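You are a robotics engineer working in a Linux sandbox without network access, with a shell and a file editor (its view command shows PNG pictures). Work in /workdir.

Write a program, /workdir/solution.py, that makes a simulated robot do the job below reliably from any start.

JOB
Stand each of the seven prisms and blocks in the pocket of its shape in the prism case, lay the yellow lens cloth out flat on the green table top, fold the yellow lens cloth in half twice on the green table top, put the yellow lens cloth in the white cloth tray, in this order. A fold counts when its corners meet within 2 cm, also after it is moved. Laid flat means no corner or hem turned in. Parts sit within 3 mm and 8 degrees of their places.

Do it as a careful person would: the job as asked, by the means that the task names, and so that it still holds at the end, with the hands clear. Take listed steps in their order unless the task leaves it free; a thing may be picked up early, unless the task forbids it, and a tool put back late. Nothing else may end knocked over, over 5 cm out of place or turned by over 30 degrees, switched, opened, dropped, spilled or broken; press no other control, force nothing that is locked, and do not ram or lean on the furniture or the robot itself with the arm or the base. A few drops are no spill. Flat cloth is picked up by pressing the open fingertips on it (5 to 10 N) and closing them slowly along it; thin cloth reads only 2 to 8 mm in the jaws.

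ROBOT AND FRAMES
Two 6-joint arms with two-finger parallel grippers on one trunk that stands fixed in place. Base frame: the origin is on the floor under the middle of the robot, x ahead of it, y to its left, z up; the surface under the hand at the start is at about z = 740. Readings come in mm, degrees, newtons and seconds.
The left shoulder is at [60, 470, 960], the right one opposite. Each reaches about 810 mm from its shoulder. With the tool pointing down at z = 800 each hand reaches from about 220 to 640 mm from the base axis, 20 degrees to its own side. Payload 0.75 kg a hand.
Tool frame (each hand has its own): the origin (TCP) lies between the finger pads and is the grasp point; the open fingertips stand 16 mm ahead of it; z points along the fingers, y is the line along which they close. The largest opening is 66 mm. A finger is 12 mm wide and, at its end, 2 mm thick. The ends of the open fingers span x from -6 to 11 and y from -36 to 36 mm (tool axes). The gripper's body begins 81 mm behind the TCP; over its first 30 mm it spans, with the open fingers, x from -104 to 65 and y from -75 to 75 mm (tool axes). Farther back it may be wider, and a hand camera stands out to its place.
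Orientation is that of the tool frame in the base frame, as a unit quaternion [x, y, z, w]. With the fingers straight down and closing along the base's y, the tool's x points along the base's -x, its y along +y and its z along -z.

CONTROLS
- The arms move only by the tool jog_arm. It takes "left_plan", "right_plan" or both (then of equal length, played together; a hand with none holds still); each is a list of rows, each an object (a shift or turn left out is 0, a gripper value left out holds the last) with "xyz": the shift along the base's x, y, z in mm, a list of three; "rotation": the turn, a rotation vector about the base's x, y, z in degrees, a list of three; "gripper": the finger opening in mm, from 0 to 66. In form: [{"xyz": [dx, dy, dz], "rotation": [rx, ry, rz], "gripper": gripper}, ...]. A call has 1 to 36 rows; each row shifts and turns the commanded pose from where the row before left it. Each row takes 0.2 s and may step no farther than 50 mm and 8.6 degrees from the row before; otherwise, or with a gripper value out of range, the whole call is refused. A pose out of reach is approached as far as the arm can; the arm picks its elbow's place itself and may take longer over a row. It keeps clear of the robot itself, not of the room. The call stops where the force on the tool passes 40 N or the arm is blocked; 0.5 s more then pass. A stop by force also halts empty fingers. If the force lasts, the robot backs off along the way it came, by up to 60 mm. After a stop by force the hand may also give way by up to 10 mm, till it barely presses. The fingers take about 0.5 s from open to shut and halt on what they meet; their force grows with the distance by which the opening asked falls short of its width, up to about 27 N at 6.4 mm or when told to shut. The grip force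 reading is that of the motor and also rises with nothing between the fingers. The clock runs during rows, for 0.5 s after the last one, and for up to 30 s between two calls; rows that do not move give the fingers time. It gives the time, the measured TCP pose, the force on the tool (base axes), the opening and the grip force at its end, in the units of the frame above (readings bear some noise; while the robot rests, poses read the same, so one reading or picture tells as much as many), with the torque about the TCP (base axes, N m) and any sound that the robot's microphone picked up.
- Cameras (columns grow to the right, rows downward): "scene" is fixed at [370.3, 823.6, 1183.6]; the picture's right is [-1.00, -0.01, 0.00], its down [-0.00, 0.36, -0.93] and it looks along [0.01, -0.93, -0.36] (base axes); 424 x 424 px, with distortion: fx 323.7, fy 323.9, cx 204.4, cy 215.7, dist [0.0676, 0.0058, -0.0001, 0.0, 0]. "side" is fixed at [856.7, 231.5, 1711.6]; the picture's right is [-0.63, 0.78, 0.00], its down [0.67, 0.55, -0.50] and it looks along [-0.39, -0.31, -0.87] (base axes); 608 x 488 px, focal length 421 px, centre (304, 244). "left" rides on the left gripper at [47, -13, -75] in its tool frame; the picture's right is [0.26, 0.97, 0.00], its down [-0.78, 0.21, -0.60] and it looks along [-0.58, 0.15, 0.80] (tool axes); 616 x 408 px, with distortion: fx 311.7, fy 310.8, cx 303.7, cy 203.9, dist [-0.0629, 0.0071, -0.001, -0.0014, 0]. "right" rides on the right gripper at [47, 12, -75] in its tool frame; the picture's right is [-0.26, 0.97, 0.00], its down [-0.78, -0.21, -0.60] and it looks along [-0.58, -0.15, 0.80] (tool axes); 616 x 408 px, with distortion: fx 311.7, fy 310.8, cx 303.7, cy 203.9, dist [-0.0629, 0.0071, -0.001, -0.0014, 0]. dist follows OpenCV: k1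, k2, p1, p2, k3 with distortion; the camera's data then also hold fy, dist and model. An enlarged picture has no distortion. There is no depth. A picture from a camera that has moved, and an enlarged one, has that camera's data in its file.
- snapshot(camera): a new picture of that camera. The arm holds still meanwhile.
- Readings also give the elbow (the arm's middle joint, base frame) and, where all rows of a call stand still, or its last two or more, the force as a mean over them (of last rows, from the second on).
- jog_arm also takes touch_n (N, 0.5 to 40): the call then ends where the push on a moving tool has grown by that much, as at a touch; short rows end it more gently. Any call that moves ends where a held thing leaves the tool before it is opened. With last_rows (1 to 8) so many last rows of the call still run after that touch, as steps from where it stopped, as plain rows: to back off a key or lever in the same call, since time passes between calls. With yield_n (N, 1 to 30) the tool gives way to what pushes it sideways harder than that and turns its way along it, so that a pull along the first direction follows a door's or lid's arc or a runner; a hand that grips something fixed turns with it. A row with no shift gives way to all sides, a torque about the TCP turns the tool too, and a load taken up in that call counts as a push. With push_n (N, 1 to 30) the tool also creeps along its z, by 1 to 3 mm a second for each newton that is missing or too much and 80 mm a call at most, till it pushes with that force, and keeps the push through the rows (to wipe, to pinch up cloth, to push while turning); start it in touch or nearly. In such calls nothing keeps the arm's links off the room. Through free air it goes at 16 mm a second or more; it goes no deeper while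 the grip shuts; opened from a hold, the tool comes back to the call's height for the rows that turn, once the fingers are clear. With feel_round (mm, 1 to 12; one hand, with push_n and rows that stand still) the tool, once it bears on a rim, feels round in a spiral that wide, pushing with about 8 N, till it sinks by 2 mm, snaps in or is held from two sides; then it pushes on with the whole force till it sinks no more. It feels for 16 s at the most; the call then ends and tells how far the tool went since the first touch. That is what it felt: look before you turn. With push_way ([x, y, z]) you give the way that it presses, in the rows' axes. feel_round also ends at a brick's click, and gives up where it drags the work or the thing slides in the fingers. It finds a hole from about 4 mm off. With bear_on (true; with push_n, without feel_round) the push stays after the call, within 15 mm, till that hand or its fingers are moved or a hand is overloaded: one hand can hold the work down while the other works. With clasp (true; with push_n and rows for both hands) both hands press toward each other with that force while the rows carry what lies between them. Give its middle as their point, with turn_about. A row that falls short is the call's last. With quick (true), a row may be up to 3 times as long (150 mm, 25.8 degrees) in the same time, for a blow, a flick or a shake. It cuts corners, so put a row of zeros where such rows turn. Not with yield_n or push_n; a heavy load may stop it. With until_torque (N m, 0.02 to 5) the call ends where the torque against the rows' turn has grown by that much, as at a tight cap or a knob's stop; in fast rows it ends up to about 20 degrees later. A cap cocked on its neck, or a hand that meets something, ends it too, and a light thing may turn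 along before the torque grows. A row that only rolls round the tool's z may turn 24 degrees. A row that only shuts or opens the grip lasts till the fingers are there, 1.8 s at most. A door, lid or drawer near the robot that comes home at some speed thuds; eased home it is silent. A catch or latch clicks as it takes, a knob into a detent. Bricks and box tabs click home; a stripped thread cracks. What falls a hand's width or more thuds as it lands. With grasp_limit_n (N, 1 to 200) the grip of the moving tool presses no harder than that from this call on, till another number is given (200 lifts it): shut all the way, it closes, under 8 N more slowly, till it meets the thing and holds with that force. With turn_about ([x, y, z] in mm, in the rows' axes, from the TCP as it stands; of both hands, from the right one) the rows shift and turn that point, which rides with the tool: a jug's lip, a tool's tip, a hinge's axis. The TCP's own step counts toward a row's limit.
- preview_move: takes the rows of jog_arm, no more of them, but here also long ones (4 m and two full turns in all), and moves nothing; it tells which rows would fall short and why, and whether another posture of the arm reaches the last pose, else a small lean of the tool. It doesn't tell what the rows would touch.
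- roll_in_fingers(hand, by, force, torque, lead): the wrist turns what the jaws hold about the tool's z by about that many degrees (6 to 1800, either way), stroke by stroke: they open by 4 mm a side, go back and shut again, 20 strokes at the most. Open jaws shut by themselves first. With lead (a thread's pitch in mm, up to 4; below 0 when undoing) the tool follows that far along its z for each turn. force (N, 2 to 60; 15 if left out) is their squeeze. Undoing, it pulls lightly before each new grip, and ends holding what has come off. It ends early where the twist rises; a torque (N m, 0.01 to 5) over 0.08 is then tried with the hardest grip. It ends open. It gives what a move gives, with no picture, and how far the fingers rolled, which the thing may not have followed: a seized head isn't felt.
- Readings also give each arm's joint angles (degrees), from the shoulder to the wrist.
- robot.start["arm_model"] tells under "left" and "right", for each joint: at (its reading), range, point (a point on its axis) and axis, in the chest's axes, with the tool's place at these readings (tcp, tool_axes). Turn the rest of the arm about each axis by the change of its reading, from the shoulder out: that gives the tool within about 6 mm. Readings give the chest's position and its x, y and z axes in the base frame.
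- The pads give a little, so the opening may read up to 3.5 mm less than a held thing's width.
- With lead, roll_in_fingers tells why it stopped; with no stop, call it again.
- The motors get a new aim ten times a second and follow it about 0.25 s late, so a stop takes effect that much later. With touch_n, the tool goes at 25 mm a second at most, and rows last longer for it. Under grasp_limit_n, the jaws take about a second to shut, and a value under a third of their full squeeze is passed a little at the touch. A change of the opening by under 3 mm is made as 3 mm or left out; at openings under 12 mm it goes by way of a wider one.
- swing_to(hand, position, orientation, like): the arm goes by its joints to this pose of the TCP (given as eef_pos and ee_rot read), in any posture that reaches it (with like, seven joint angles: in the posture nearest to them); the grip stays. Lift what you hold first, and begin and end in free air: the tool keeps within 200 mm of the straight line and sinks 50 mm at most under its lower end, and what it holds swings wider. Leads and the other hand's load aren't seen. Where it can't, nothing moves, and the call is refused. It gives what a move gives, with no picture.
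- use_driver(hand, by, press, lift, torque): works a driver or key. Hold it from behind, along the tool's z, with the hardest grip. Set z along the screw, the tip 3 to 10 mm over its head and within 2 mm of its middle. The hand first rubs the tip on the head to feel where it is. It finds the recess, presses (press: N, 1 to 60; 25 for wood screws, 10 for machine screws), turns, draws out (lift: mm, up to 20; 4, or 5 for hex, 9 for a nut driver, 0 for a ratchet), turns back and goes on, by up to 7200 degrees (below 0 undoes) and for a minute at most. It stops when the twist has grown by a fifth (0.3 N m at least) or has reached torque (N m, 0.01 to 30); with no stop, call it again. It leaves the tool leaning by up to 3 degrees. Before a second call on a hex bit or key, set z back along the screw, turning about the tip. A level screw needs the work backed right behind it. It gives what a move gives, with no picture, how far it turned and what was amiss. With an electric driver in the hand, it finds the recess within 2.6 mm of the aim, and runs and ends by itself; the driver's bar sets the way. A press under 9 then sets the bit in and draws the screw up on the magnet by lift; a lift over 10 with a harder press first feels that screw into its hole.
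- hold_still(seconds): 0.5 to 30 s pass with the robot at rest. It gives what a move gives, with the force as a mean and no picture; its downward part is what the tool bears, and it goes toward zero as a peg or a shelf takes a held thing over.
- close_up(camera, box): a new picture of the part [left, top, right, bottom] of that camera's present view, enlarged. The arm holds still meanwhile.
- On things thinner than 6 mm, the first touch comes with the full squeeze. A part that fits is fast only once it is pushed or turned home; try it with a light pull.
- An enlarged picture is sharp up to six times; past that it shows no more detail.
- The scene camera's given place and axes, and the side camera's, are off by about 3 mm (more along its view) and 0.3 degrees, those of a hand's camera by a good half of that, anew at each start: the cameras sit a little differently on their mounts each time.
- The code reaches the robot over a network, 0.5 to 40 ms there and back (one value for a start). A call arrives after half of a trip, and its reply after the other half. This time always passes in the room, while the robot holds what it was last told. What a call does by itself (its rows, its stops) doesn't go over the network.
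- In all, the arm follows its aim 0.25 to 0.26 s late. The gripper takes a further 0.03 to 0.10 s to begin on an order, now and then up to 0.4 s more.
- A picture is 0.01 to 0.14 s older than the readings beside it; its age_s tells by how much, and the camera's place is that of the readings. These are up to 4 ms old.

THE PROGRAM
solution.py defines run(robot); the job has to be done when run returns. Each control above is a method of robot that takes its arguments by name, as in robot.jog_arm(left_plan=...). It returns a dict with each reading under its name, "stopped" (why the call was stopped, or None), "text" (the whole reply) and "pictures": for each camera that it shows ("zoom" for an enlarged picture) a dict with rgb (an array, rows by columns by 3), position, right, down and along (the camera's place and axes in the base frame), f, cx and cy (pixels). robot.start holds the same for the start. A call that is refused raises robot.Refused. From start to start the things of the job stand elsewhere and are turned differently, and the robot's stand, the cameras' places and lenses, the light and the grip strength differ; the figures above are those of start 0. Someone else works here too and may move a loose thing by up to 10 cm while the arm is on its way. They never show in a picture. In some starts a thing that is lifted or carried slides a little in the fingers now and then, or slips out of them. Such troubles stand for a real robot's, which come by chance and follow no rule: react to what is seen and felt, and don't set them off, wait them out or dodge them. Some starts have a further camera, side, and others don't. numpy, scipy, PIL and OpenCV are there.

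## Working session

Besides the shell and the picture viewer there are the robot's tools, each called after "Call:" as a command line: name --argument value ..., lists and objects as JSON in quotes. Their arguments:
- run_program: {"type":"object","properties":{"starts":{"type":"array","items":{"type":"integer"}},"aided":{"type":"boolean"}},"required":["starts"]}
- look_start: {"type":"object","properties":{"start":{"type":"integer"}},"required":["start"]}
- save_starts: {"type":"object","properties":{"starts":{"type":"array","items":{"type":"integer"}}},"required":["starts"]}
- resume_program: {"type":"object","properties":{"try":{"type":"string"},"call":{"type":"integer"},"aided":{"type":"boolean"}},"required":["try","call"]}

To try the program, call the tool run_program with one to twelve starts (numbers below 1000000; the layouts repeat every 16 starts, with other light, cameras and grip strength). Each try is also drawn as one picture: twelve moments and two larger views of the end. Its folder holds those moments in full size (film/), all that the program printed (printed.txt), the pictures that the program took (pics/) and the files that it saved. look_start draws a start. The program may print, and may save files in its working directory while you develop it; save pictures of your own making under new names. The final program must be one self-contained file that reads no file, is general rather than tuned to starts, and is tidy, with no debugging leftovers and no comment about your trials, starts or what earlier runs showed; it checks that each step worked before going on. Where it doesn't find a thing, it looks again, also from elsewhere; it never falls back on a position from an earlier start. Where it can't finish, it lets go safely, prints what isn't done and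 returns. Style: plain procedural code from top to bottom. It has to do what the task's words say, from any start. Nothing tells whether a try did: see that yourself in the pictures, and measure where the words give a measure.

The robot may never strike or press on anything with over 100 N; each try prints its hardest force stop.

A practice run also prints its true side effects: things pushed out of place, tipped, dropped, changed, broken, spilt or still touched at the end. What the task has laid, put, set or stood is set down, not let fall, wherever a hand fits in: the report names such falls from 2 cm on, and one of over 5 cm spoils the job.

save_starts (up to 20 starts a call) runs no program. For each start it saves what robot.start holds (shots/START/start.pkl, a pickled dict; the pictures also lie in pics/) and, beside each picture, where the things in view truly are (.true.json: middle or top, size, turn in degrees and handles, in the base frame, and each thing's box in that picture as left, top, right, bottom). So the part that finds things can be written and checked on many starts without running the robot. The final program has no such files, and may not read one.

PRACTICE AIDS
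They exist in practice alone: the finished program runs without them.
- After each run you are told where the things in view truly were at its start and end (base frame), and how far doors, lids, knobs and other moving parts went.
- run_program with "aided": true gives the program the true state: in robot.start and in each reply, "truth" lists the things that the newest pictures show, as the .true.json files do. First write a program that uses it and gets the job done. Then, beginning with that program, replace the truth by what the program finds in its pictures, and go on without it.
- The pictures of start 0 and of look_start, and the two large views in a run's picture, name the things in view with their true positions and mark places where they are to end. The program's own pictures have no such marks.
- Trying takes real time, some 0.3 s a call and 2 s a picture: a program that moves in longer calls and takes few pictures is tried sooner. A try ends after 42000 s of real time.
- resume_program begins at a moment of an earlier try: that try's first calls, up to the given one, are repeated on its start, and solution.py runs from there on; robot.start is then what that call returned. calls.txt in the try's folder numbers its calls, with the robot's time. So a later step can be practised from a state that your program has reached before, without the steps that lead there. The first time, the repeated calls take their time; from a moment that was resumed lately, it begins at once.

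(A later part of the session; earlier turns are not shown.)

```bash
cd /workdir; cat src/80_fold.py
```

```text
# ---------------------------------------------------------------- handling the cloth

TIP = np.array([0.0, 0.0, 16.0])
# Ways to pinch a corner. A nip and a scrape have one fingertip on the cloth and plough the corner up to it with the
# other; the wider scrape takes all layers. Their tries, in order: the opening, how far inside the corner its middle
# lies, and how much lower the outer fingertip is, to stay on the table.
CLOTH_PINCHES = {"nip": [(32.0, 9.0, 1.0), (36.0, 14.0, 1.0), (32.0, 23.0, 0.0)],
                 1: [(40.0, 13.0, 0.7), (44.0, 17.0, 1.1), (40.0, 27.0, 0.0)],
                 2: [(50.0, 14.0, 1.5), (52.0, 15.0, 1.9), (54.0, 19.0, 1.2)],
                 "pleat": [(50.0, 0.0, 0.0), (50.0, 0.0, 0.0), (56.0, 0.0, 0.0)],
                 4: [(50.0, 16.0, 2.4), (56.0, 20.0, 2.0), (60.0, 24.0, 1.0)]}
# How far a corner springs ahead of the fingertips when they let go of it in a fold.
SPRING = {"nip": 14.0, "scrape": 0.0}


def tip(hand):
    return apply(tool(hand), TIP)


def tip_pose(point, yaw, lean):
    """The pose that puts the lower part of the fingertips on a point."""
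    R = pointing(yaw, lean)
    return point + UP * 6.0 * abs(R[2, 0]) + np.clip(lean / 6.0, -4.0, 4.0) * bearing(yaw) - R @ TIP, R


def effort(hand, pose):
    """Joints for a pose and how awkward they are; (None, inf) out of reach."""
    q = posture_for(hand, pose)
    if q is None:
        return None, np.inf
    beyond = np.array([q[1] - 60.0, 48.0 - q[2], abs(q[3]), 40.0 - q[4], abs(q[5]) - 100.0]).clip(0)
    return q, beyond @ [2.0, 1.5, 0.1, 1.0, 0.3]


def arm_points(hand, q):
    """Points on a hand's body and its forearm."""
    pose, (_, elbow, wrist) = tool_at(hand, q), chain(hand, q)
    forearm = [box_corners(point, [25.0] * 3) for point in np.linspace(wrist, elbow, 6)]
    return np.concatenate([apply(pose, BODY_CORNERS), apply(pose, BODY[:, 0]), [apply(pose, TIP)], *forearm])


def apart(ways):
    """How much room both hands leave each other in these stances."""
    for hand, way in ways.items():
        if "points" not in way:
            way["points"] = arm_points(hand, way["q"])
    return min(clearance(ways[a]["pose"], ways[a]["gape"], ways[b]["points"]) for a, b in (HANDS, HANDS[::-1]))


def things():
    """Points on the tray's rim, on the case and on the prisms."""
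    rim = along_outline(SQUARE * TRAY_SIDE, 6.0, 0.0)[0]
    return np.concatenate([apply(world["tray"], rim + z * UP) for z in (8.0, TRAY_HEIGHT - 3.0)] + [obstacles(None)])


def stances(hand, options, gape=0.0):
    """From (point, yaw, lean, cost), the ways in which a hand can have its fingertips there; the best first."""
    ways, points = [], things()
    for point, yaw, lean, cost in options:
        pose = tip_pose(point, yaw, lean)
        q, awkward = effort(hand, pose)
        if q is not None:
            room = clearance(pose, gape, points[np.abs(points - pose[0]).max(axis=1) < 170.0])
            cost += awkward + 0.25 * abs(lean - 15.0) + 3.0 * max(0.0, 14.0 - room)
            if room > 4.0:
                ways.append({"cost": cost, "point": point, "yaw": yaw, "lean": lean, "gape": gape, "pose": pose, "q": q})
    return sorted(ways, key=lambda way: way["cost"])


def joint_stances(options):
    """Choices from each hand's stances that keep the hands apart; the best first."""
    choices = itertools.product(*(ways[:36] for ways in options.values()))
    for choice in sorted(choices, key=lambda ways: sum(way["cost"] for way in ways)):
        if len(choice) == 1 or apart(dict(zip(options, choice))) > 30.0:
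            yield dict(zip(options, choice))


def closing_way(corner, yaw):
    """The heading from the outer finger to the inner one."""
    return corner["inward"] + wrap(yaw + 90.0 - corner["inward"], 180.0)


def pinch_point(corner, depth):
    return lifted(corner["at"], TABLE_Z) + depth * bearing(corner["inward"])


def hover_joints(hand, way):
    """Joints that hold a hand over its stance, so that its camera has the spot in plain view; None out of reach."""
    for back, rise in ((35.0, 70.0), (15.0, 55.0), (0.0, 40.0)):
        point = way["point"] + rise * UP - (back + 0.85 * rise * np.tan(np.radians(way["lean"]))) * bearing(way["yaw"])
        q = joints_for(hand, tip_pose(point, way["yaw"], way["lean"]), way["q"], 0.5)
        if q is not None:
            return q
    return None


def pinch_stances(hand, corner, kinds, penalty=lambda yaw: 0.0):
    """Stances for pinching a corner in these ways; `penalty` weighs the hand's heading."""
    found = []
    for kind in kinds:
        gape, depth, drop = CLOTH_PINCHES[kind][0]
        spread = (-20, -10, 0, 10, 20) if corner.get("square") else range(-45, 46, 15)
        options = [(pinch_point(corner, depth), yaw, lean, 0.1 * abs(off) + penalty(yaw))
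                   for off, side, lean in itertools.product(spread, (-90, 90), (-30, -15, 0, 15, 30, 40, 47))
                   for yaw in [wrap(corner["inward"] + off + side)]]
        for way in stances(hand, options, gape)[:45]:
            way.update(kind=kind, corner=corner, hover=hover_joints(hand, way))
            way["cost"] += effort(hand, pinch_pose(way, -6.0, drop))[1] - effort(hand, way["pose"])[1]
            found += [way] * bool(way["hover"] is not None and way["cost"] < np.inf)
    return sorted(found, key=lambda way: way["cost"])


def has_cloth(hand):
    return 0.8 < opening(hand) < 14.0


def sharpened(corner, view):
    """A corner as a close view shows it, but no farther off, as a raised one seems to be; None if it is not there."""
    if corner.get("inside"):
        return corner
    cloth, _, seen = chart([view])
    outline = outline_of(cloth) if cloth.any() else np.zeros((0, 2))
    outline = outline[(np.linalg.norm(outline - corner["at"], axis=1) < 28.0) & (map_at(depth_in(seen), outline) > 3.0)]
    if len(outline) < 8:
        return None
    away = np.linalg.norm(outline - corner["at"], axis=1)
    depth = outline @ bearing(corner["inward"])[:2] + 0.2 * away if corner["angle"] < 140.0 else away
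    found, sight = outline[depth.argmin()], unit(corner["at"] - view["pose"][0][:2])
    if corner.get("square"):
        inward = bearing(corner["inward"])[:2]
        return dict(corner, at=corner["at"] + np.clip((found - corner["at"]) @ inward, -4.0, 4.0) * inward)
    return dict(corner, at=found - max(0.0, (found - corner["at"]) @ sight - 3.0) * sight)


def inspect(chosen):
    """Take the hands over their stances, and give the corners as seen from there; None if one is not found."""
    swing_all({hand: way["hover"] for hand, way in chosen.items()}, TABLE_Z + 65.0)
    corners = {hand: sharpened(way["corner"], look(hand)) for hand, way in chosen.items()}
    return None if None in corners.values() else corners


def roll_for(way, drop, gape):
    """The turn that makes the outer fingertip lower than the inner one by `drop`."""
    return np.degrees(drop / np.maximum(gape, 14.0))[..., None] * bearing(closing_way(way["corner"], way["yaw"]) - 90.0)


def pinch_pose(way, height, drop):
    """A stance's pose at a height, rolled so that the outer fingertip is the lower one."""
    position, R = tip_pose(way["point"] + height * UP, way["yaw"], way["lean"])
    rolled = to_matrix(roll_for(way, drop, way["gape"])) @ R
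    return position + (R - rolled) @ TIP + way["gape"] / 2 * abs(rolled[2, 1]) * UP, rolled


def press_and_close(chosen):
    """Press the open fingertips on the cloth's corners and close them slowly."""
    def poses(height):
        return {hand: pinch_pose(way, height, way["drop"]) for hand, way in chosen.items()}

    high = {hand: shifted(pose, -0.5 * chosen[hand]["lean"] * bearing(chosen[hand]["yaw"])) for hand, pose in poses(42.0).items()}
    move({hand: [high[hand], pose] for hand, pose in poses(13.0).items()}, 15.0, {hand: way["gape"] for hand, way in chosen.items()})
    settle(poses(8.0), 1.5, 2)
    if max(gap(tool(hand), pose)[0] for hand, pose in poses(8.0).items()) > 15.0:
        return
    move({hand: [pose] for hand, pose in poses(-2.0).items()}, 4.0)
    for _ in range(5):
        plans, rows = {}, int(max(opening(hand) for hand in chosen) / 4.0) + 1
        for hand, way in chosen.items():
            left = opening(hand) * (opening(hand) > 6.0)
            step = (way["kind"] != "pleat") * left / rows / 2 * bearing(closing_way(way["corner"], way["yaw"]))
            gapes = np.linspace(left, 0.0, rows + 1)
            plans[hand + "_plan"] = [{"gripper": left}] + [
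                {"gripper": float(gape), "xyz": step.tolist(), "rotation": roll.tolist()}
                for gape, roll in zip(gapes[1:], np.diff(roll_for(way, way["drop"], gapes), axis=0))] + [{}, {}]
        reply = take_readings(world["robot"].jog_arm(push_n=7.0, push_way=[0, 0, -1], **plans))
        if not reply["stopped"] and all(opening(hand) < 6.0 or reply[hand + "_gripper_force"] > 12.0 for hand in chosen):
            break
    if any(opening(hand) > 3.5 and world["readings"][hand + "_gripper_force"] < 12.0 for hand in chosen):
        log("EARLY", opening("left"), opening("right"))
        set_grips({hand: 0.0 for hand in chosen}, 3)


def release(hands, gape=24.0):
    """Open the fingers a little and lift them off the cloth."""
    set_grips({hand: gape for hand in hands}, 3)
    move({hand: [shifted(tool(hand), 25.0 * UP - 25.0 * tool(hand)[1][:, 2])] for hand in hands}, 10.0)


def pinch(chosen):
    """Pinch up the cloth at these stances, deeper where a hand misses. Tells whether all hands have got it."""
    empty = dict(chosen)
    for attempt in range(3):
        corners = inspect(empty)
        if corners is None:
            break
        for hand, way in empty.items():
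            gape, depth, drop = CLOTH_PINCHES[way["kind"]][attempt]
            way.update(corner=corners[hand], point=pinch_point(corners[hand], depth), gape=gape, depth=depth, drop=drop)
            world[hand]["stance"] = way
        press_and_close(empty)
        empty = {hand: way for hand, way in empty.items() if not has_cloth(hand) or opening(hand) < 1.25}
        if not empty:
            return True
        release(empty)
    if len(empty) < len(chosen):
        release([hand for hand in chosen if hand not in empty])
    return False


def plan_way(ways, yaws, start):
    """Poses that lead the fingertips through points, near the headings wished for, with the hands leaning as their
    reach needs. Gives them and the last stances, or None."""
    poses, last = {hand: [] for hand in ways}, start
    for k in range(len(next(iter(ways.values())))):
        choices = {}
        for hand, way in ways.items():
            yaw, lean, most = last[hand]["yaw"], last[hand]["lean"], min(47.0 + 0.4 * (way[k][2] - TABLE_Z), 85.0)
            choices[hand] = stances(hand, [
                (way[k], yaw + spin, min(lean + tilt, most), 0.15 * (abs(spin) + abs(tilt)) + 0.4 * abs(wrap(yaw + spin - yaws[hand][k])))
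                for spin in (-80, -50, -30, -15, -5, 0, 5, 15, 30, 50, 80) for tilt in (-40, -25, -10, 0, 10, 25, 40)
                if -36.0 < lean + tilt <= most + 10.0])
        last = next(joint_stances(choices), None)
        if last is None:
            return None
        for hand, way in last.items():
            poses[hand].append(way["pose"])
    return poses, last


def lead(ways, yaws, speed=25.0):
    """Lead the fingertips through points. Tells whether they got through, still holding the cloth."""
    plan = plan_way(ways, yaws, {hand: world[hand]["stance"] for hand in ways})
    if plan is None or not all(has_cloth(hand) for hand in ways):
        return False
    for hand in ways:
        world[hand]["stance"] = plan[1][hand]
    return move(plan[0], speed) and all(has_cloth(hand) for hand in ways)


def bar():
    """Middle, heading from right to left, and length of the line between the fingertips of both hands."""
    line = tip("left") - tip("right")
    return (tip("left") + tip("right")) / 2, heading(line), np.linalg.norm(line)


def lead_bar(steps, speed=25.0):
    """Lead the line between the fingertips through steps like those of bar(); the hands turn with it."""
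    ways = {hand: [middle + side * length * bearing(angle) for middle, angle, length in steps]
            for hand, side in zip(HANDS, (0.5, -0.5))}
    return lead(ways, {hand: [angle + world[hand]["to bar"] for _, angle, _ in steps] for hand in HANDS}, speed)


def stretch(middle, angle, length, most):
    """Draw the hands apart till the cloth holds them back. Gives the length at which it is just taut."""
    while length < most and lead_bar([(middle, angle, length + 9.0)], 10.0):
        length += 9.0
        taut = bar()[2]
        if taut < length - 6.0:
            lead_bar([(middle, angle, 2 * taut - length - 6.0)], 10.0)
            return taut - 6.0
    return length


def draping(end, out, hang, room=np.inf):
    """The fingertips' way down that trails a hanging cloth onto the table, to lie from `end` along `out`."""
    steps = hang * np.array([(1.34, 1.2), (1.22, 1.03), (0.97, 0.88), (0.6, 0.55), (0.25, 0.2), (0.08, 0.04), (0, 0)])
    return [np.maximum(end + min(x, room) * out + (z + 7.0) * UP, [205.0, -np.inf, 0.0]) for x, z in steps]


def lay_down(end, out, across, hang, most=0.0, slack=6.0):
    """Lift the cloth by both hands, draw it taut up to the length `most`, and trail it onto the table.

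    Gives the distance between the hands, or None if it went wrong.
    """
    (middle, angle, length), way = bar(), draping(end, out, hang)
    for hand in HANDS:
        world[hand]["to bar"] = world[hand]["stance"]["yaw"] - angle
    top = lifted(end + 0.7 * hang * out, way[0][2])
    rise = [(lifted(middle + t * (top - middle), TABLE_Z + z * (top[2] - TABLE_Z)), angle + t * wrap(across - angle),
             length - slack) for t, z in ((0.0, 0.15), (0.05, 0.4), (0.2, 0.7), (0.45, 0.9), (0.7, 1.0), (1.0, 1.0))]
    if not lead_bar(rise):
        return None
    length = stretch(top, across, length - slack, most)
    return length if lead_bar([(point, across, length) for point in way]) else None


def trail(hand, way, yaws):
    """Lift the cloth by one hand till it hangs free, and trail it down this way. Tells whether it went well."""
    first = tip(hand)
    rise = [lifted(first + t * (way[0] - first), TABLE_Z + z * (way[0][2] - TABLE_Z))
            for t, z in ((0.0, 0.13), (0.0, 0.4), (0.1, 0.65), (0.3, 0.9), (0.7, 1.0))]
    return lead({hand: rise + way}, {hand: np.interp(range(len(rise + way)), (1, len(rise)), yaws)})


def trail_across(hand, place):
    """Trail the cloth along a free strip of the table that both hands reach. Gives its direction, or None."""
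    blocked, lanes, shoulder = cKDTree(things()[things()[:, 0] > 200.0, :2]), [], world[hand]["shoulder"]
    for angle, x, y in itertools.product(range(0, 360, 15), (-30, 0, 30, 60), range(-90, 91, 30)):
        out = bearing(angle)
        lane = place[0] + [x, y, 0.0] + np.outer(np.linspace(-190.0, 190.0, 17), out)
        cost = (130.0 - blocked.query(lane[:, :2])[0].min()).clip(0) + 4.0 * (265.0 - lane[:, 0].min()).clip(0)
        reach = np.linalg.norm([(lane[0] - shoulder)[:2], (draping(lane[0], out, 360.0)[0] - shoulder)[:2]], axis=1)
        cost += 1.5 * (reach - [680.0, 720.0]).clip(0).sum() + 0.3 * abs(lane[8, 1]) + 0.3 * abs(abs(out[1]) * 100.0 - 70.0)
        lanes.append((cost, lane[0], out))
    for _, end, out in sorted(lanes, key=lambda lane: lane[0])[:12:2]:
        if trail(hand, draping(end, out, 360.0), [heading(end - shoulder)] * 2):
            return out
    return None


def put_down(place):
    """Set down whatever the hands still hold, and let go of it."""
    holding = [hand for hand in HANDS if has_cloth(hand)]
    if holding and tip(holding[-1])[2] > TABLE_Z + 30.0:
        hand = max(holding, key=opening)
        other, holding = HANDS[hand == "left"], [hand]
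        release([other], 66.0)
        swing(other, rest(other))
        if trail_across(hand, place) is None and has_cloth(hand):
            outward = heading(place[0] - world[hand]["shoulder"])
            low = stances(hand, [(place[0] + 20.0 * UP, outward, lean, 0.0) for lean in (0, 15, 30, 45)])
            swing(hand, low[0]["q"], TABLE_Z + 200.0, 25.0)
    if holding:
        release(holding)


def folding_way(way, goal):
    """The fingertips' way from a stance on a corner to where that corner comes to lie on the corner `goal`."""
    back = unit(lifted(way["corner"]["at"] - goal["at"], 0.0))
    first, last = way["point"], pinch_point(goal, way.get("depth", 15.0)) + SPRING[way["kind"]] * back
    return [lifted(first + t * (last - first), TABLE_Z + z) for t, z in (
        (0.07, 25), (0.25, 70), (0.45, 115), (0.55, 115), (0.75, 70), (0.92, 28), (1.0, 9))]


def fold_over(moved, goals, kinds):
    """Lay two corners of the cloth on two others, one with each hand. Tells whether the hands got through with it."""
    along = heading(moved["left"]["at"] - moved["right"]["at"])

    def square(yaw):
        return 0.6 * abs(wrap(yaw - along, 180.0))

    def yaws(chosen):
        return {hand: np.linspace(way["yaw"], way["yaw"] + wrap(along - way["yaw"], 180.0), 7) for hand, way in chosen.items()}

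    tried, options = set(), {hand: pinch_stances(hand, moved[hand], [kinds[hand]], square) for hand in HANDS}
    for chosen in joint_stances(options):
        sides = tuple(wrap(way["yaw"] - along + 90.0) > 0 for way in chosen.values())
        if sides not in tried and plan_way({hand: folding_way(chosen[hand], goals[hand]) for hand in HANDS}, yaws(chosen), chosen):
            break
        tried.add(sides)
    else:
        return False
    if not pinch(chosen) or not lead({hand: folding_way(chosen[hand], goals[hand]) for hand in HANDS}, yaws(chosen), 18.0):
        return False
    settle({hand: world[hand]["stance"]["pose"] for hand in HANDS}, 1.5, 2)
    release(HANDS)
    return True


def push_tray(distance):
    """Slide the tray along its own side, to the right or (below zero) back, with the open right fingers."""
    way = -world["tray"][1][:, 1] * np.sign(distance)
    first, last = (lifted(world["tray"][0] + (travel - TRAY_SIDE / 2) * way, TABLE_Z + 8.0) for travel in (-28.0, abs(distance) - 11.0))
    for lean, side in itertools.product((0, 15, -15, 30), (0, 180)):
        poses = [tip_pose(point, heading(way) + side, lean) for point in (first + 60.0 * UP, first, last, last - 15.0 * way + 60.0 * UP)]
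        joints = [posture_for("right", pose) for pose in poses]
        if all(q is not None for q in joints) and np.ptp(joints, axis=0).max() < 60.0:
            return swing("right", joints[0], grip=60.0) and all(move({"right": [pose]}, 10.0) for pose in poses[1:])
    return False


def drag(strokes):
    """Press shut fingers on the cloth's top layer and slide it; `strokes` holds each hand's point and shift."""
    options = {hand: stances(hand, [(point, heading(point - world[hand]["shoulder"]) + off, lean, 0.1 * abs(off))
                                    for off in (-40, -20, 0, 20, 40) for lean in (0, 15, 30, 40)])
               for hand, (point, _) in strokes.items()}
    chosen = next(joint_stances(options), None)
    if chosen is None:
        return False
    def poses(height):
        return {hand: shifted(way["pose"], height * UP) for hand, way in chosen.items()}
    swing_all({hand: joints_for(hand, pose, chosen[hand]["q"], 0.5) for hand, pose in poses(45.0).items()}, TABLE_Z + 45.0, 0.0)
    move({hand: [pose] for hand, pose in poses(10.0).items()}, 10.0)
    move({hand: [pose] for hand, pose in poses(1.0).items()}, 4.0)
    goals = {hand: tip(hand) + shift for hand, (_, shift) in strokes.items()}
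    for _ in range(3):
        lacks = {hand: lifted(goal - tip(hand), 0.0) for hand, goal in goals.items()}
        log("  lack", {h: v.round(1).tolist() for h, v in lacks.items()}, [tip(h)[2].round(1) for h in lacks], [world["readings"][h + "_force"] for h in lacks])
        if max(np.linalg.norm(lack) for lack in lacks.values()) < 2.0:
            break
        plans = {hand + "_plan": [{}] + [{"xyz": (lack / 6).tolist()}] * 6 for hand, lack in lacks.items()}
        take_readings(world["robot"].jog_arm(push_n=3.0, push_way=[0, 0, -1], **plans))
    move({hand: [shifted(tool(hand), 40.0 * UP)] for hand in strokes}, 10.0)
    return True
```

```bash
cd /workdir; cat src/85_spread.py src/90_start.py; echo ------; cat dev/lr.py; echo -----; cat dev/cf.py
```

```text
# ---------------------------------------------------------------- spreading and folding the cloth

def lies_flat(outline):
    sides, stray = shape_of(outline, four_corners(outline, 0.0))
    return sides.min() > 0.915 * CLOTH_SIDE and area_of(outline) > 0.95 * CLOTH_SIDE ** 2 and stray < 13.0


def spot_on(outline, k, doubt):
    """A point of an outline, described like a corner."""
    ahead, behind = outline[(k + 12) % len(outline)] - outline[k], outline[k - 12] - outline[k]
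    angle = (heading(behind) - heading(ahead)) % 360.0
    return {"at": outline[k], "inward": heading(ahead) + angle / 2, "angle": angle, "doubt": doubt}


def likely_corners(outline, last):
    """An outline's corners, with less doubt on those that the last lay makes likely to be the cloth's own."""
    corners, is_open = corners_along(outline), area_of(outline) > 0.72 * CLOTH_SIDE ** 2
    known = [(spot, doubt) for spot, doubt in last["held"] if doubt < 12.0 or is_open]
    if last["out"] is not None:
        known.append((outline[(outline @ last["out"][:2]).argmax()], 0.0))
    for spot, doubt in known:
        near = [corner for corner in corners if np.linalg.norm(corner["at"] - spot[:2]) < 32.0]
        if not near:
            near = [spot_on(outline, np.linalg.norm(outline - spot[:2], axis=1).argmin(), 40.0)]
            corners += near
        corner = min(near, key=lambda corner: corner["doubt"])
        corner["doubt"] = corner["doubt"] + 20.0 if is_open and doubt else 1.0 + 0.2 * min(corner["doubt"], 40.0)
    for corner in corners:
        corner["doubt"] += 25.0 * sum(np.linalg.norm(corner["at"] - spot) < 40.0 for spot in last["missed"])
    return corners


def pairs_along(outline, corners, spent):
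    """Pairs of spots on an outline that may be neighbouring corners of the cloth, with their doubt; the best first."""
    pairs = []
    for first in sorted(corners, key=lambda corner: corner["doubt"])[:4]:
        within = np.linalg.norm(outline - first["at"], axis=1) < 0.85 * CLOTH_SIDE
        for second in corners + [spot_on(outline, k, 50.0) for k in np.flatnonzero(within != np.roll(within, 1))]:
            span = np.linalg.norm(first["at"] - second["at"])
            doubt = first["doubt"] + min(second["doubt"], 50.0) + 0.15 * max(0.0, 275.0 - span) + 1.5 * max(0.0, span - 298.0)
            if spent and all(min(np.linalg.norm(c["at"] - spot[:2]) for spot in spent) < 55.0 for c in (first, second)):
                doubt += 70.0
            if span > 150.0 and first["doubt"] < min(second["doubt"], 35.0):
                pairs.append((doubt, first, second))
    return sorted(pairs, key=lambda pair: pair[0])


def trailing(outline, left, right):
    """1 if the cloth lies beyond the line between two spots, as the robot sees it; -1 if it lies before it."""
    return 1.0 if (outline.mean(axis=0) - right["at"]) @ bearing(heading(left["at"] - right["at"]) - 90.0)[:2] > 0 else -1.0


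def turned_stances(pair, end, across, kinds, squareness=0.0):
    """Stances for both hands on a pair of spots that suit them also when the pair has been turned to lie round `end`."""
    line = pair[0]["at"] - pair[1]["at"]
    options = {}
    for hand, corner, side in zip(HANDS, pair, (0.5, -0.5)):
        outward = heading(end + side * np.linalg.norm(line) * bearing(across) - world[hand]["shoulder"]) - across + heading(line)
        options[hand] = pinch_stances(hand, corner, kinds, lambda yaw: 0.25 * max(0.0, abs(wrap(yaw - outward)) - 45.0)
                                      + squareness * abs(wrap(yaw - heading(line), 180.0)))
    return next(joint_stances(options), None)


def spreading_hold(outline, last, place):
    """The stances from which the cloth is likeliest to open: of both hands, or else of one; None if there are none."""
    corners, spent = likely_corners(outline, last), [spot for spot, _ in last["held"]]
    if len(spent) == 1 and last["out"] is not None:
        spent.append(outline[(outline @ last["out"][:2]).argmax()])
    best, across = (110.0, None), heading(place[1][:, 1])
    for doubt, *pair in pairs_along(outline, corners, spent)[:6]:
        for left, right in (pair, pair[::-1]):
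            swivel = abs(wrap(heading(left["at"] - right["at"]) - across))
            if swivel < 125.0 and doubt < best[0]:
                end = place[0] - trailing(outline, left, right) * CLOTH_SIDE / 2 * place[1][:, 0]
                chosen = turned_stances((left, right), end, across, ["nip"])
                if chosen:
                    cost = doubt + 0.05 * swivel + 0.2 * sum(way["cost"] for way in chosen.values())
                    best = min(best, (cost, chosen), key=lambda option: option[0])
    if best[1] is None:
        for corner, hand in itertools.product(corners, HANDS):
            for way in pinch_stances(hand, corner, ["nip"])[:1]:
                best = min(best, (corner["doubt"] + 0.3 * way["cost"] - 1e3, {hand: way}), key=lambda option: option[0])
    return best[1]


def spread_cloth():
    """Lay the cloth out flat, by hanging it from spots ever nearer to two of its corners. Gives its outline, or None."""
    place, last = world["place"], {"held": [], "out": None, "missed": []}
    for _ in range(14):
        outline = see_cloth()
        if outline is None or lies_flat(outline):
            return outline
        world["last"] = last
        checkpoint("w%d" % _)
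        chosen = spreading_hold(outline, last, place)
        log("CHOSE", chosen and {h: (w["corner"]["at"].round().tolist(), round(w["corner"]["doubt"])) for h, w in chosen.items()})
        if chosen is None:
            return None
        for hand in HANDS:
            if hand not in chosen:
                swing(hand, rest(hand))
        if not pinch(chosen):
            last["missed"] += [way["corner"]["at"] for way in chosen.values()]
            continue
        if len(chosen) == 1:
            out = trail_across(*chosen, place)
        else:
            out = place[1][:, 0] * trailing(outline, *(way["corner"] for way in chosen.values()))
            if lay_down(place[0] - (CLOTH_SIDE / 2 - 15.0) * out, out, heading(place[1][:, 1]), 280.0, 340.0) is None:
                out = None
        held = [(tip(hand), way["corner"]["doubt"]) for hand, way in chosen.items()]
        last = {"held": [] if out is None else held, "out": out, "missed": []}
        put_down(place)
        world["cloth"] = place[0]
    return None


def turn_strip(corners, place):
    """Lift the cloth by the ends of its fold, and lay it lengthwise on a place. Tells whether that went well."""
    pair, hang = (corners[0], corners[3]), CLOTH_SIDE / 2
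    for side in (-1.0, 1.0):
        out, across = side * place[1][:, 1], heading(side * place[1][:, 0])
        end = place[0] - (hang / 2 - 18.0) * out
        chosen = turned_stances(pair, end, across, ["scrape"], 0.6)
        if chosen:
            return pinch(chosen) and lay_down(end, out, across, hang, 300.0) is not None
    return False


def carry_to_tray(corner):
    """Lift the folded cloth by its closed corner and lay it in the tray. Tells whether the hand got through with it."""
    ways = pinch_stances("right", corner, ["squeeze"])
    swing("left", rest("left"))
    if not ways or not pinch({"right": ways[0]}):
        return False
    diagonal = heading(world["tray"][1][:, 0]) + 45.0
    diagonal = corner["inward"] + wrap(diagonal - corner["inward"], 90.0)
    way = draping(world["tray"][0] - 92.0 * bearing(diagonal), bearing(diagonal), 195.0, 208.0)
    return trail("right", way, ways[0]["yaw"] + np.array([0.0, diagonal - corner["inward"]]))


# ---------------------------------------------------------------- the job

def wake_up(robot):
    start = robot.start
    world.update(robot=robot, sightings=[], stay=0, case=None, loose={}, seated={}, missed=[],
                 lenses={camera: as_view(picture) for camera, picture in start["pictures"].items()})
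    for hand in HANDS:
        shoulder = np.array(start["arm_model"][hand]["point"][1]) + [0.0, 0.0, start["chest position"][2]]
        world[hand] = {"shoulder": shoulder, "calibration": np.zeros(len(CALIBRATION_SPREAD)), "slack": np.zeros(6)}
        world[hand]["q"] = read_joints(hand, start)
        world[hand]["mount"] = compose(inverse(tool(hand)), world["lenses"][hand]["pose"])
    take_readings(start)
------
def tilted(point, R):
    """The pose that puts the lower part of the fingertips on a point."""
    return point + UP * (6.0 * abs(R[2, 0]) + 3.0 * abs(R[2, 1])) - R @ TIP, R

def holding_stances(hand, point, R, last):
    ways, points = [], things()
    points = points[np.abs(points - point).max(axis=1) < 190.0]
    outward = heading(point - world[hand]["shoulder"])
    care = np.interp(point[2] - TABLE_Z, (20.0, 200.0), (0.35, 0.12))
    for twist, lean, roll in itertools.product((0, -12, 12, -25, 25, -40, 40), (-30, -15, 0, 10, 20, 30, 45, 60), (0, -20, 20)):
        pose = tilted(point, to_matrix(-lean * bearing(outward + 90.0) + roll * bearing(outward)) @ turn(2, twist) @ R)
        cost = 0.5 * abs(twist) + care * np.hypot(lean, roll)
        q, awkward = effort(hand, pose)
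        if q is not None and apply(pose, BODY_CORNERS)[:, 2].min() > TABLE_Z + 12.0 and pose[1][2, 2] < np.interp(point[2] - TABLE_Z, (10, 120), (-0.66, -0.1)):
            room = clearance(pose, 0.0, points)
            if room > 4.0:
                cost += 0.6 * awkward + 3.0 * max(0.0, 14.0 - room) + 0.08 * np.abs(q - last)[3:].sum()
                ways.append({"cost": cost, "gape": 0.0, "pose": pose, "q": q, "dev": (twist, lean, roll)})
    return sorted(ways, key=lambda way: way["cost"])

def convey(ways, spins, speed=25.0):
    poses, last, devs = {hand: [] for hand in ways}, {hand: {"q": world[hand]["q"]} for hand in ways}, []
    for k, spin in enumerate(spins):
        spin = spin if np.ndim(spin) else turn(2, spin)
        last = next(joint_stances({hand: holding_stances(hand, way[k], spin @ world[hand]["hold"], last[hand]["q"]) for hand, way in ways.items()}), None)
        if last is None:
            log('NO WAY', k, {h: w[k].round() for h, w in ways.items()}); return False
        devs.append([w['dev'] for w in last.values()])
        for hand, way in last.items():
            poses[hand].append(way["pose"])
    log("devs", str(devs).replace(" ", ""))
    return all(has_cloth(hand) for hand in ways) and move(poses, speed) and all(has_cloth(hand) for hand in ways)

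def note_holds(hands):
    for hand in hands:
        world[hand]["hold"], world[hand]["pin"] = tool(hand)[1], lifted(tip(hand), TABLE_Z)

def placed(middle, spin, slack=0.0):
    """tips for the pins' middle at a point, turned by spin"""
    hands = [h for h in HANDS if has_cloth(h)]; pins = np.array([world[h]["pin"] for h in hands]); arms = pins - pins.mean(0)
    return {h: middle + turn(2, spin) @ (a - slack / 2 * unit(a)) for h, a in zip(hands, arms)}

def convey_bar(steps, speed=25.0, slack=0.0):
    tips = [placed(m, s, slack) for m, s in steps]
    return convey({h: [t[h] for t in tips] for h in tips[0]}, [s for _, s in steps], speed)

def corner_near(view, corner, radius=60.0):
    cloth, _, seen = chart([view])
    outline = outline_of(cloth) if cloth.any() else np.zeros((0, 2))
    outline = outline[(np.linalg.norm(outline - corner["at"], axis=1) < radius) & (map_at(depth_in(seen), outline) > 3.0)]
    if len(outline) < 8:
        return None
    return outline[(outline @ bearing(corner["inward"])[:2]).argmin()]

def outer_way(hand, spin):
    way, axis = world[hand]["stance"], tool(hand)[1][:, 1]
    return -unit(lifted(axis, 0.0)) * np.sign(axis @ bearing(closing_way(way["corner"], way["yaw"]) + spin))

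def open_outward(outer, gape, **options):
    """Open the fingers so that the inner ones stay where they are."""
    plans, rows = {}, 6
    for hand, way in outer.items():
        step = way * (gape - opening(hand)) / rows / 2
        plans[hand + "_plan"] = [{}] * 3 * bool(options) + [{"gripper": float(g), "xyz": step.tolist()} for g in np.linspace(opening(hand), gape, rows + 1)[1:]] + [{}]
    take_readings(world["robot"].jog_arm(**plans, **options))

def lift_off(hands, height, grip=None):
    move({h: [shifted(tool(h), 0.3 * height * UP), shifted(tool(h), height * UP)] for h in hands}, 10.)

def smooth(spots, outer, gape=52., roll=3.):
    def poses(z):
        out = {}
        for h in spots:
            R = tool(h)[1]; level = to_matrix(-np.degrees(np.arcsin(R[2, 1])) * unit(np.cross(R[:, 1], UP))) @ R
            out[h] = tilted(spots[h] + z * UP, to_matrix(roll * np.cross(outer[h], UP)) @ level)
        return out
    move({h: [p] for h, p in poses(24.).items()}, 10.); set_grips({h: 4. for h in spots}, 3)
    move({h: [p] for h, p in poses(8.).items()}, 8.); settle(poses(6.), 1.5, 2); move({h: [p] for h, p in poses(-1.).items()}, 4.)
    open_outward(outer, gape, push_n=4., push_way=[0, 0, -1]); shots('smoothed')
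    lift_off(spots, 30.)

def rel_tips(tag):
    T = TC(); log('  tips', tag, {h[0]: (tip(h).round().astype(int).tolist(), opening(h), [(k, (T[k] - tip(h)).round().astype(int).tolist()) for k in range(4) if np.linalg.norm(T[k] - tip(h)) < 70]) for h in HANDS})

def shots(tag, cams=HANDS):
    world['tag'] = 'film:' + tag; v = {c: look(c, FILM[0] if c == 'scene' else None) for c in cams}; world['tag'] = None; rel_tips(tag); return v

def lay_reverse(q, side, insets, plies, end, out, exact=None, length=CLOTH_SIDE):
    """Holds the side `side` of q (left hand nearer its first corner if side is 1 ...)."""
    ends = [lifted(q[side], TABLE_Z), lifted(q[(side + 1) % 4], TABLE_Z)]; width = np.linalg.norm(ends[1] - ends[0])
    spots = [on_side(q, side, insets[0] / width), on_side(q, side, 1 - insets[1] / width)]; inward = spots[0]["inward"]
    order = HANDS if ends[0][1] > ends[1][1] else HANDS[::-1]
    spin = wrap(heading(out) - inward); chosen = grab(dict(zip(order, spots)), {h: plies for h in HANDS})
    if chosen is None: return False
    shots('pinched', ('scene',))
    edge = sum(ends) / 2; first = (world["left"]["pin"] + world["right"]["pin"]) / 2; inset = (first - edge) @ bearing(inward); hang = length - inset
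    log('inset', inset, 'spin', spin, {h: (w['yaw'], w['lean']) for h, w in chosen.items()})
    way = [end + hang * (u * out + z * UP) + 7 * UP for u, z in ((-.25, 1.16), (-.17, 1.04), (.07, .9), (.33, .68), (.55, .45))]
    top = lifted(end + 0.1 * hang * out, way[0][2])
    rise = [(lifted(first + t * (top - first), TABLE_Z + z * (top[2] - TABLE_Z)), t * spin) for t, z in ((0., .12), (.05, .4), (.2, .7), (.5, .92), (1., 1.))]
    if not convey_bar(rise + [(p, spin) for p in way]): return False
    goals = [end + turn(2, spin) @ (e - edge) for e in ends]
    for stage, path in enumerate((((.34, 95), (.18, 55)), ((.07, 26), (0., 10)))):
        views = shots('look%d' % stage, HANDS + ('scene',))
        for k in (0, 1):
            found = [corner_near(views[h], dict(at=goals[k][:2], inward=inward + spin + (-45., 45.)[k]), (60., 25.)[stage]) for h in HANDS]
            log('goal', k, _short(goals[k]), _short(found)); found = [f for f in found if f is not None]
            if found: goals[k] = lifted(np.mean(found, axis=0), TABLE_Z)
        log(TC().round().astype(int).tolist())
        spin = wrap(heading(goals[1] - goals[0]) - heading(ends[1] - ends[0])); out = bearing(inward + spin)
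        last = np.mean([goals[k] + turn(2, spin) @ (first - ends[k]) for k in ((0, 1) if exact is None else (exact,))], axis=0) - 3. * out
        if not convey_bar([(last + u * hang * out + z * UP, spin) for u, z in path], 18.): return False
    tips = placed(last, spin)
    settle({h: tilted(tips[h] + 6 * UP, tool(h)[1]) for h in HANDS}, 1.5, 2); shots('down', ('scene',))
    open_outward({h: outer_way(h, spin) for h in HANDS}, 36.); lift_off(HANDS, 28.); shots('lifted', ('scene',)); folded('released', heading(out))
    return True
def corner_of(q, k):
    return {"at": q[k], "inward": heading(unit(q[k - 1] - q[k]) + unit(q[(k + 1) % 4] - q[k])), "angle": 90.}
def grab(corners, kinds):
    for h in HANDS:
        if h not in corners: swing(h, rest(h))
    options = {h: pinch_stances(h, corners[h], [kinds[h]], lambda yaw: 0.5 * abs(wrap(yaw + 90 - corners[h]["inward"], 180))) for h in corners}
    chosen = next(joint_stances(options), None)
    if chosen is None or not pinch(chosen): return None
    note_holds(corners); log('pins', {h: (turn(2, -w["corner"]["inward"]) @ (world[h]["pin"] - lifted(w["corner"]["at"], TABLE_Z))).round().tolist() for h, w in chosen.items()})
    return chosen

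def carry_one(hand, spot, end, out, hang=125.):
    chosen = grab({hand: spot}, {hand: 4})
    if chosen is None: return False
    shots('pinched', (hand,)); folded('pinched', spot['inward'])
    spin = wrap(heading(out) - spot['inward']); first = world[hand]['pin']; way = draping(end, out, hang); top = lifted(end + 0.7 * hang * out, way[0][2] + 15.)
    up = [(lifted(first + t * (top - first), TABLE_Z + z * (top[2] - TABLE_Z)), t * spin) for t, z in ((0., .2), (.05, .55), (.2, .9), (.5, 1.), (1., 1.))]
    if not convey_bar(up): return False
    shots('hanging', ('scene',)); folded('hanging', heading(out))
    if not convey_bar([(p, spin) for p in way], 18.): return False
    shots('down', (hand,)); folded('down', heading(out))
    open_outward({hand: outer_way(hand, spin)}, 36.); lift_off([hand], 35.); shots('released', (hand,)); folded('released', heading(out))
    return True
def hang_and_lay(hands, end, out, spin, hang, films=True):
    first = np.mean([world[h]['pin'] for h in hands], axis=0); way = draping(end, out, hang); top = lifted(end + 0.7 * hang * out, way[0][2] + 10.)
    up = [(lifted(first + t * (top - first), TABLE_Z + z * (top[2] - TABLE_Z)), t * spin) for t, z in ((0., .2), (0., .5), (0., .85), (.4, 1.), (1., 1.))]
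    steps = up + [(p, spin) for p in way]; cuts = (0, 2, 5, 8, 9, len(steps)) if films else (0, len(steps))
    for a, b in zip(cuts, cuts[1:]):
        if not convey_bar(steps[a:b], 18.): return False
        shots('step%d' % b, ('scene',)); folded('step', heading(out))
    return True

def dab(hand, points, yaw, force=7., gape=0.):
    """Press the fingertips on points, one after the other."""
    for n, p in enumerate(points):
        p = lifted(p, TABLE_Z)
        ways = stances(hand, [(p, y, lean, 0.) for y in (yaw, yaw + 180) for lean in (-15, 0, 15, 30, 40)], gape)
        if not ways: log('no dab', p); continue
        w = ways[0]; pose = w['pose']
        if n == 0 or np.abs(w['q'] - world[hand]['q']).max() > 50: swing(hand, joints_for(hand, shifted(pose, 40 * UP), w['q'], .5), grip=gape)
        move({hand: [shifted(pose, 26 * UP), shifted(pose, 14 * UP)]}, 20.); move({hand: [shifted(pose, 0 * UP)]}, 6.)
        take_readings(world['robot'].jog_arm(push_n=force, push_way=[0, 0, -1], **{hand + '_plan': [{}] * 4}))
        move({hand: [shifted(tool(hand), 28 * UP)]}, 15.)
def true_corners(tag): log('  ',tag,TC().round().astype(int).tolist())
def one_reverse(hand, q, side, plies, end, out, cams=('scene',), length=305., share=.5):
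    spot = on_side(q, side, share); cams = cams + (hand,)
    chosen = grab({hand: spot}, {hand: plies})
    if chosen is None: return False
    first = world[hand]['pin']; edge = lifted(spot['at'], TABLE_Z); inset = (first - edge) @ bearing(spot['inward']); H = length - inset
    spin = wrap(heading(out) - spot['inward']); ends = [lifted(q[side], TABLE_Z), lifted(q[(side + 1) % 4], TABLE_Z)]
    way = [end + u * out + (H + z) * UP for u, z in ((-190, 24), (-150, 14), (-40, -10), (30, -36), (90, -72), (165, -135))]
    rise = [(lifted(first + t * (way[0] - first), TABLE_Z + z * (way[0][2] - TABLE_Z)), s * spin) for t, z, s in ((0., .12, 0), (0, .5, 0), (0, .9, 0), (.1, 1., .1), (.6, 1., .6))]
    if not convey_bar(rise + [(p, spin) for p in way[:4]], 30.): return False
    shots('landed', cams); true_corners('landed')
    if not convey_bar([(p, spin) for p in way[4:]] + [(end + 135 * out + 95 * UP, spin)], 30.): return False
    views = shots('turn', cams); true_corners('turn')
    goals = [end + turn(2, spin) @ (e - edge) for e in ends]; offs = []
    for k in (0, 1):
        f = corner_near(views[hand], dict(at=goals[k][:2], inward=heading(out) + (-45., 45.)[k]), 60.); log('goal', k, _short(goals[k]), _short(f))
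        if f is not None and (goals[k] - tip(hand)) @ tool(hand)[1][:, 0] < 0: offs.append(lifted(f, TABLE_Z) - goals[k])
    last = end + turn(2, spin) @ (first - edge) + (offs[0] if offs else 0.) - 3 * out
    if not convey_bar([(last + u * out + z * UP, spin) for u, z in ((50, 58), (18, 26), (0, 11))], 18.): return False
    settle({hand: tilted(last + 8 * UP, tool(hand)[1])}, 1.5, 2); shots('down', cams); true_corners('down')
    open_outward({hand: outer_way(hand, spin)}, 40.); lift_off([hand], 35.); shots('lifted', cams); folded('released', heading(out))
    return True
def crease(hand, q, side, shares):
    spot = on_side(q, side); inward = bearing(spot['inward'])[:2]
    dab(hand, [on_side(q, side, s)['at'] + 4 * inward for s in shares], spot['inward'])
-----
def classic(q, side, shares, plies, roll=40., top=90., low=12., ahead=0., cams=('scene',)):
    spots = {h: on_side(q, side, s) for h, s in shares.items()}; hands = list(spots); cams = tuple(hands) + cams
    chosen = grab(spots, {h: plies for h in hands})
    if chosen is None: return False
    shots('pinched', cams); log(TC().round().astype(int).tolist())
    out = bearing(spots[hands[0]]['inward']); axis = np.cross(UP, out); ways = {}
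    for h, s in shares.items():
        first = world[h]['pin']; inset = (first - lifted(spots[h]['at'], TABLE_Z)) @ out
        last = lifted(on_side(q, (side + 2) % 4, 1 - s)['at'], TABLE_Z) - (inset - ahead) * out
        ways[h] = [lifted(first + t * (last - first), TABLE_Z + z) for t, z in ((.06, .25 * top), (.22, .65 * top), (.45, top), (.6, top), (.8, .62 * top), (.94, .3 * top), (1., low))]
    turns = [to_matrix(axis * roll * t) for t in (0, .1, .4, .6, .85, 1, 1)]
    for a, b in ((0, 2), (2, 4), (4, 7)):
        if not convey({h: w[a:b] for h, w in ways.items()}, turns[a:b], 18.): return False
        shots('step%d' % b, cams); log(TC().round().astype(int).tolist())
    settle({h: tilted(ways[h][-1], tool(h)[1]) for h in hands}, 1.5, 2)
    back = {h: -tool(h)[1][:, 1] * np.sign(tool(h)[1][:, 1] @ out) for h in hands}
    open_outward(back, 40.); shots('opened', cams); folded('opened', heading(out))
    move({h: [shifted(tool(h), 25 * out + 3 * UP), shifted(tool(h), 50 * out + 25 * UP)] for h in hands}, 10.); shots('away', cams); folded('away', heading(out))
    lift_off(hands, 40.)
    return True
def unroll(hand, point, out, cams=('scene',), gape=64., force=4., drop=0.6):
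    """Both fingertips press at a point; the front one slides along `out`."""
    point = lifted(point, TABLE_Z + 4.)
    ways = stances(hand, [(point, heading(out) + s, lean, 0.3 * abs(lean)) for s in (-90, 90) for lean in (-15, 0, 15, 30, 40)], 60.)
    if not ways: log('no stance'); return False
    w = ways[0]; pose = w['pose']
    if tip(hand)[2] > TABLE_Z + 70 or np.abs(w['q'] - world[hand]['q']).max() > 50: swing(hand, joints_for(hand, shifted(pose, 55 * UP), w['q'], .5), grip=3.)
    move({hand: [shifted(pose, 40 * UP)]}, 20., {hand: 3.}); move({hand: [shifted(pose, 12 * UP)]}, 10.); settle({hand: shifted(pose, 8 * UP)}, 1.5, 2); move({hand: [shifted(pose, -2 * UP)]}, 4.)
    shots('pressed', (hand,) + cams); true_corners('pressed')
    rows = 12; step = out * (gape - opening(hand)) / rows / 2; roll = -np.degrees(drop / gape) / rows * np.cross(UP, out)
    take_readings(world['robot'].jog_arm(push_n=force, push_way=[0, 0, -1], **{hand + '_plan': [{}] * 2 + [{'gripper': float(g), 'xyz': step.tolist(), 'rotation': roll.tolist()} for g in np.linspace(opening(hand), gape, rows + 1)[1:]] + [{}]}))
    shots('opened', (hand,) + cams); true_corners('opened')
    return True
```

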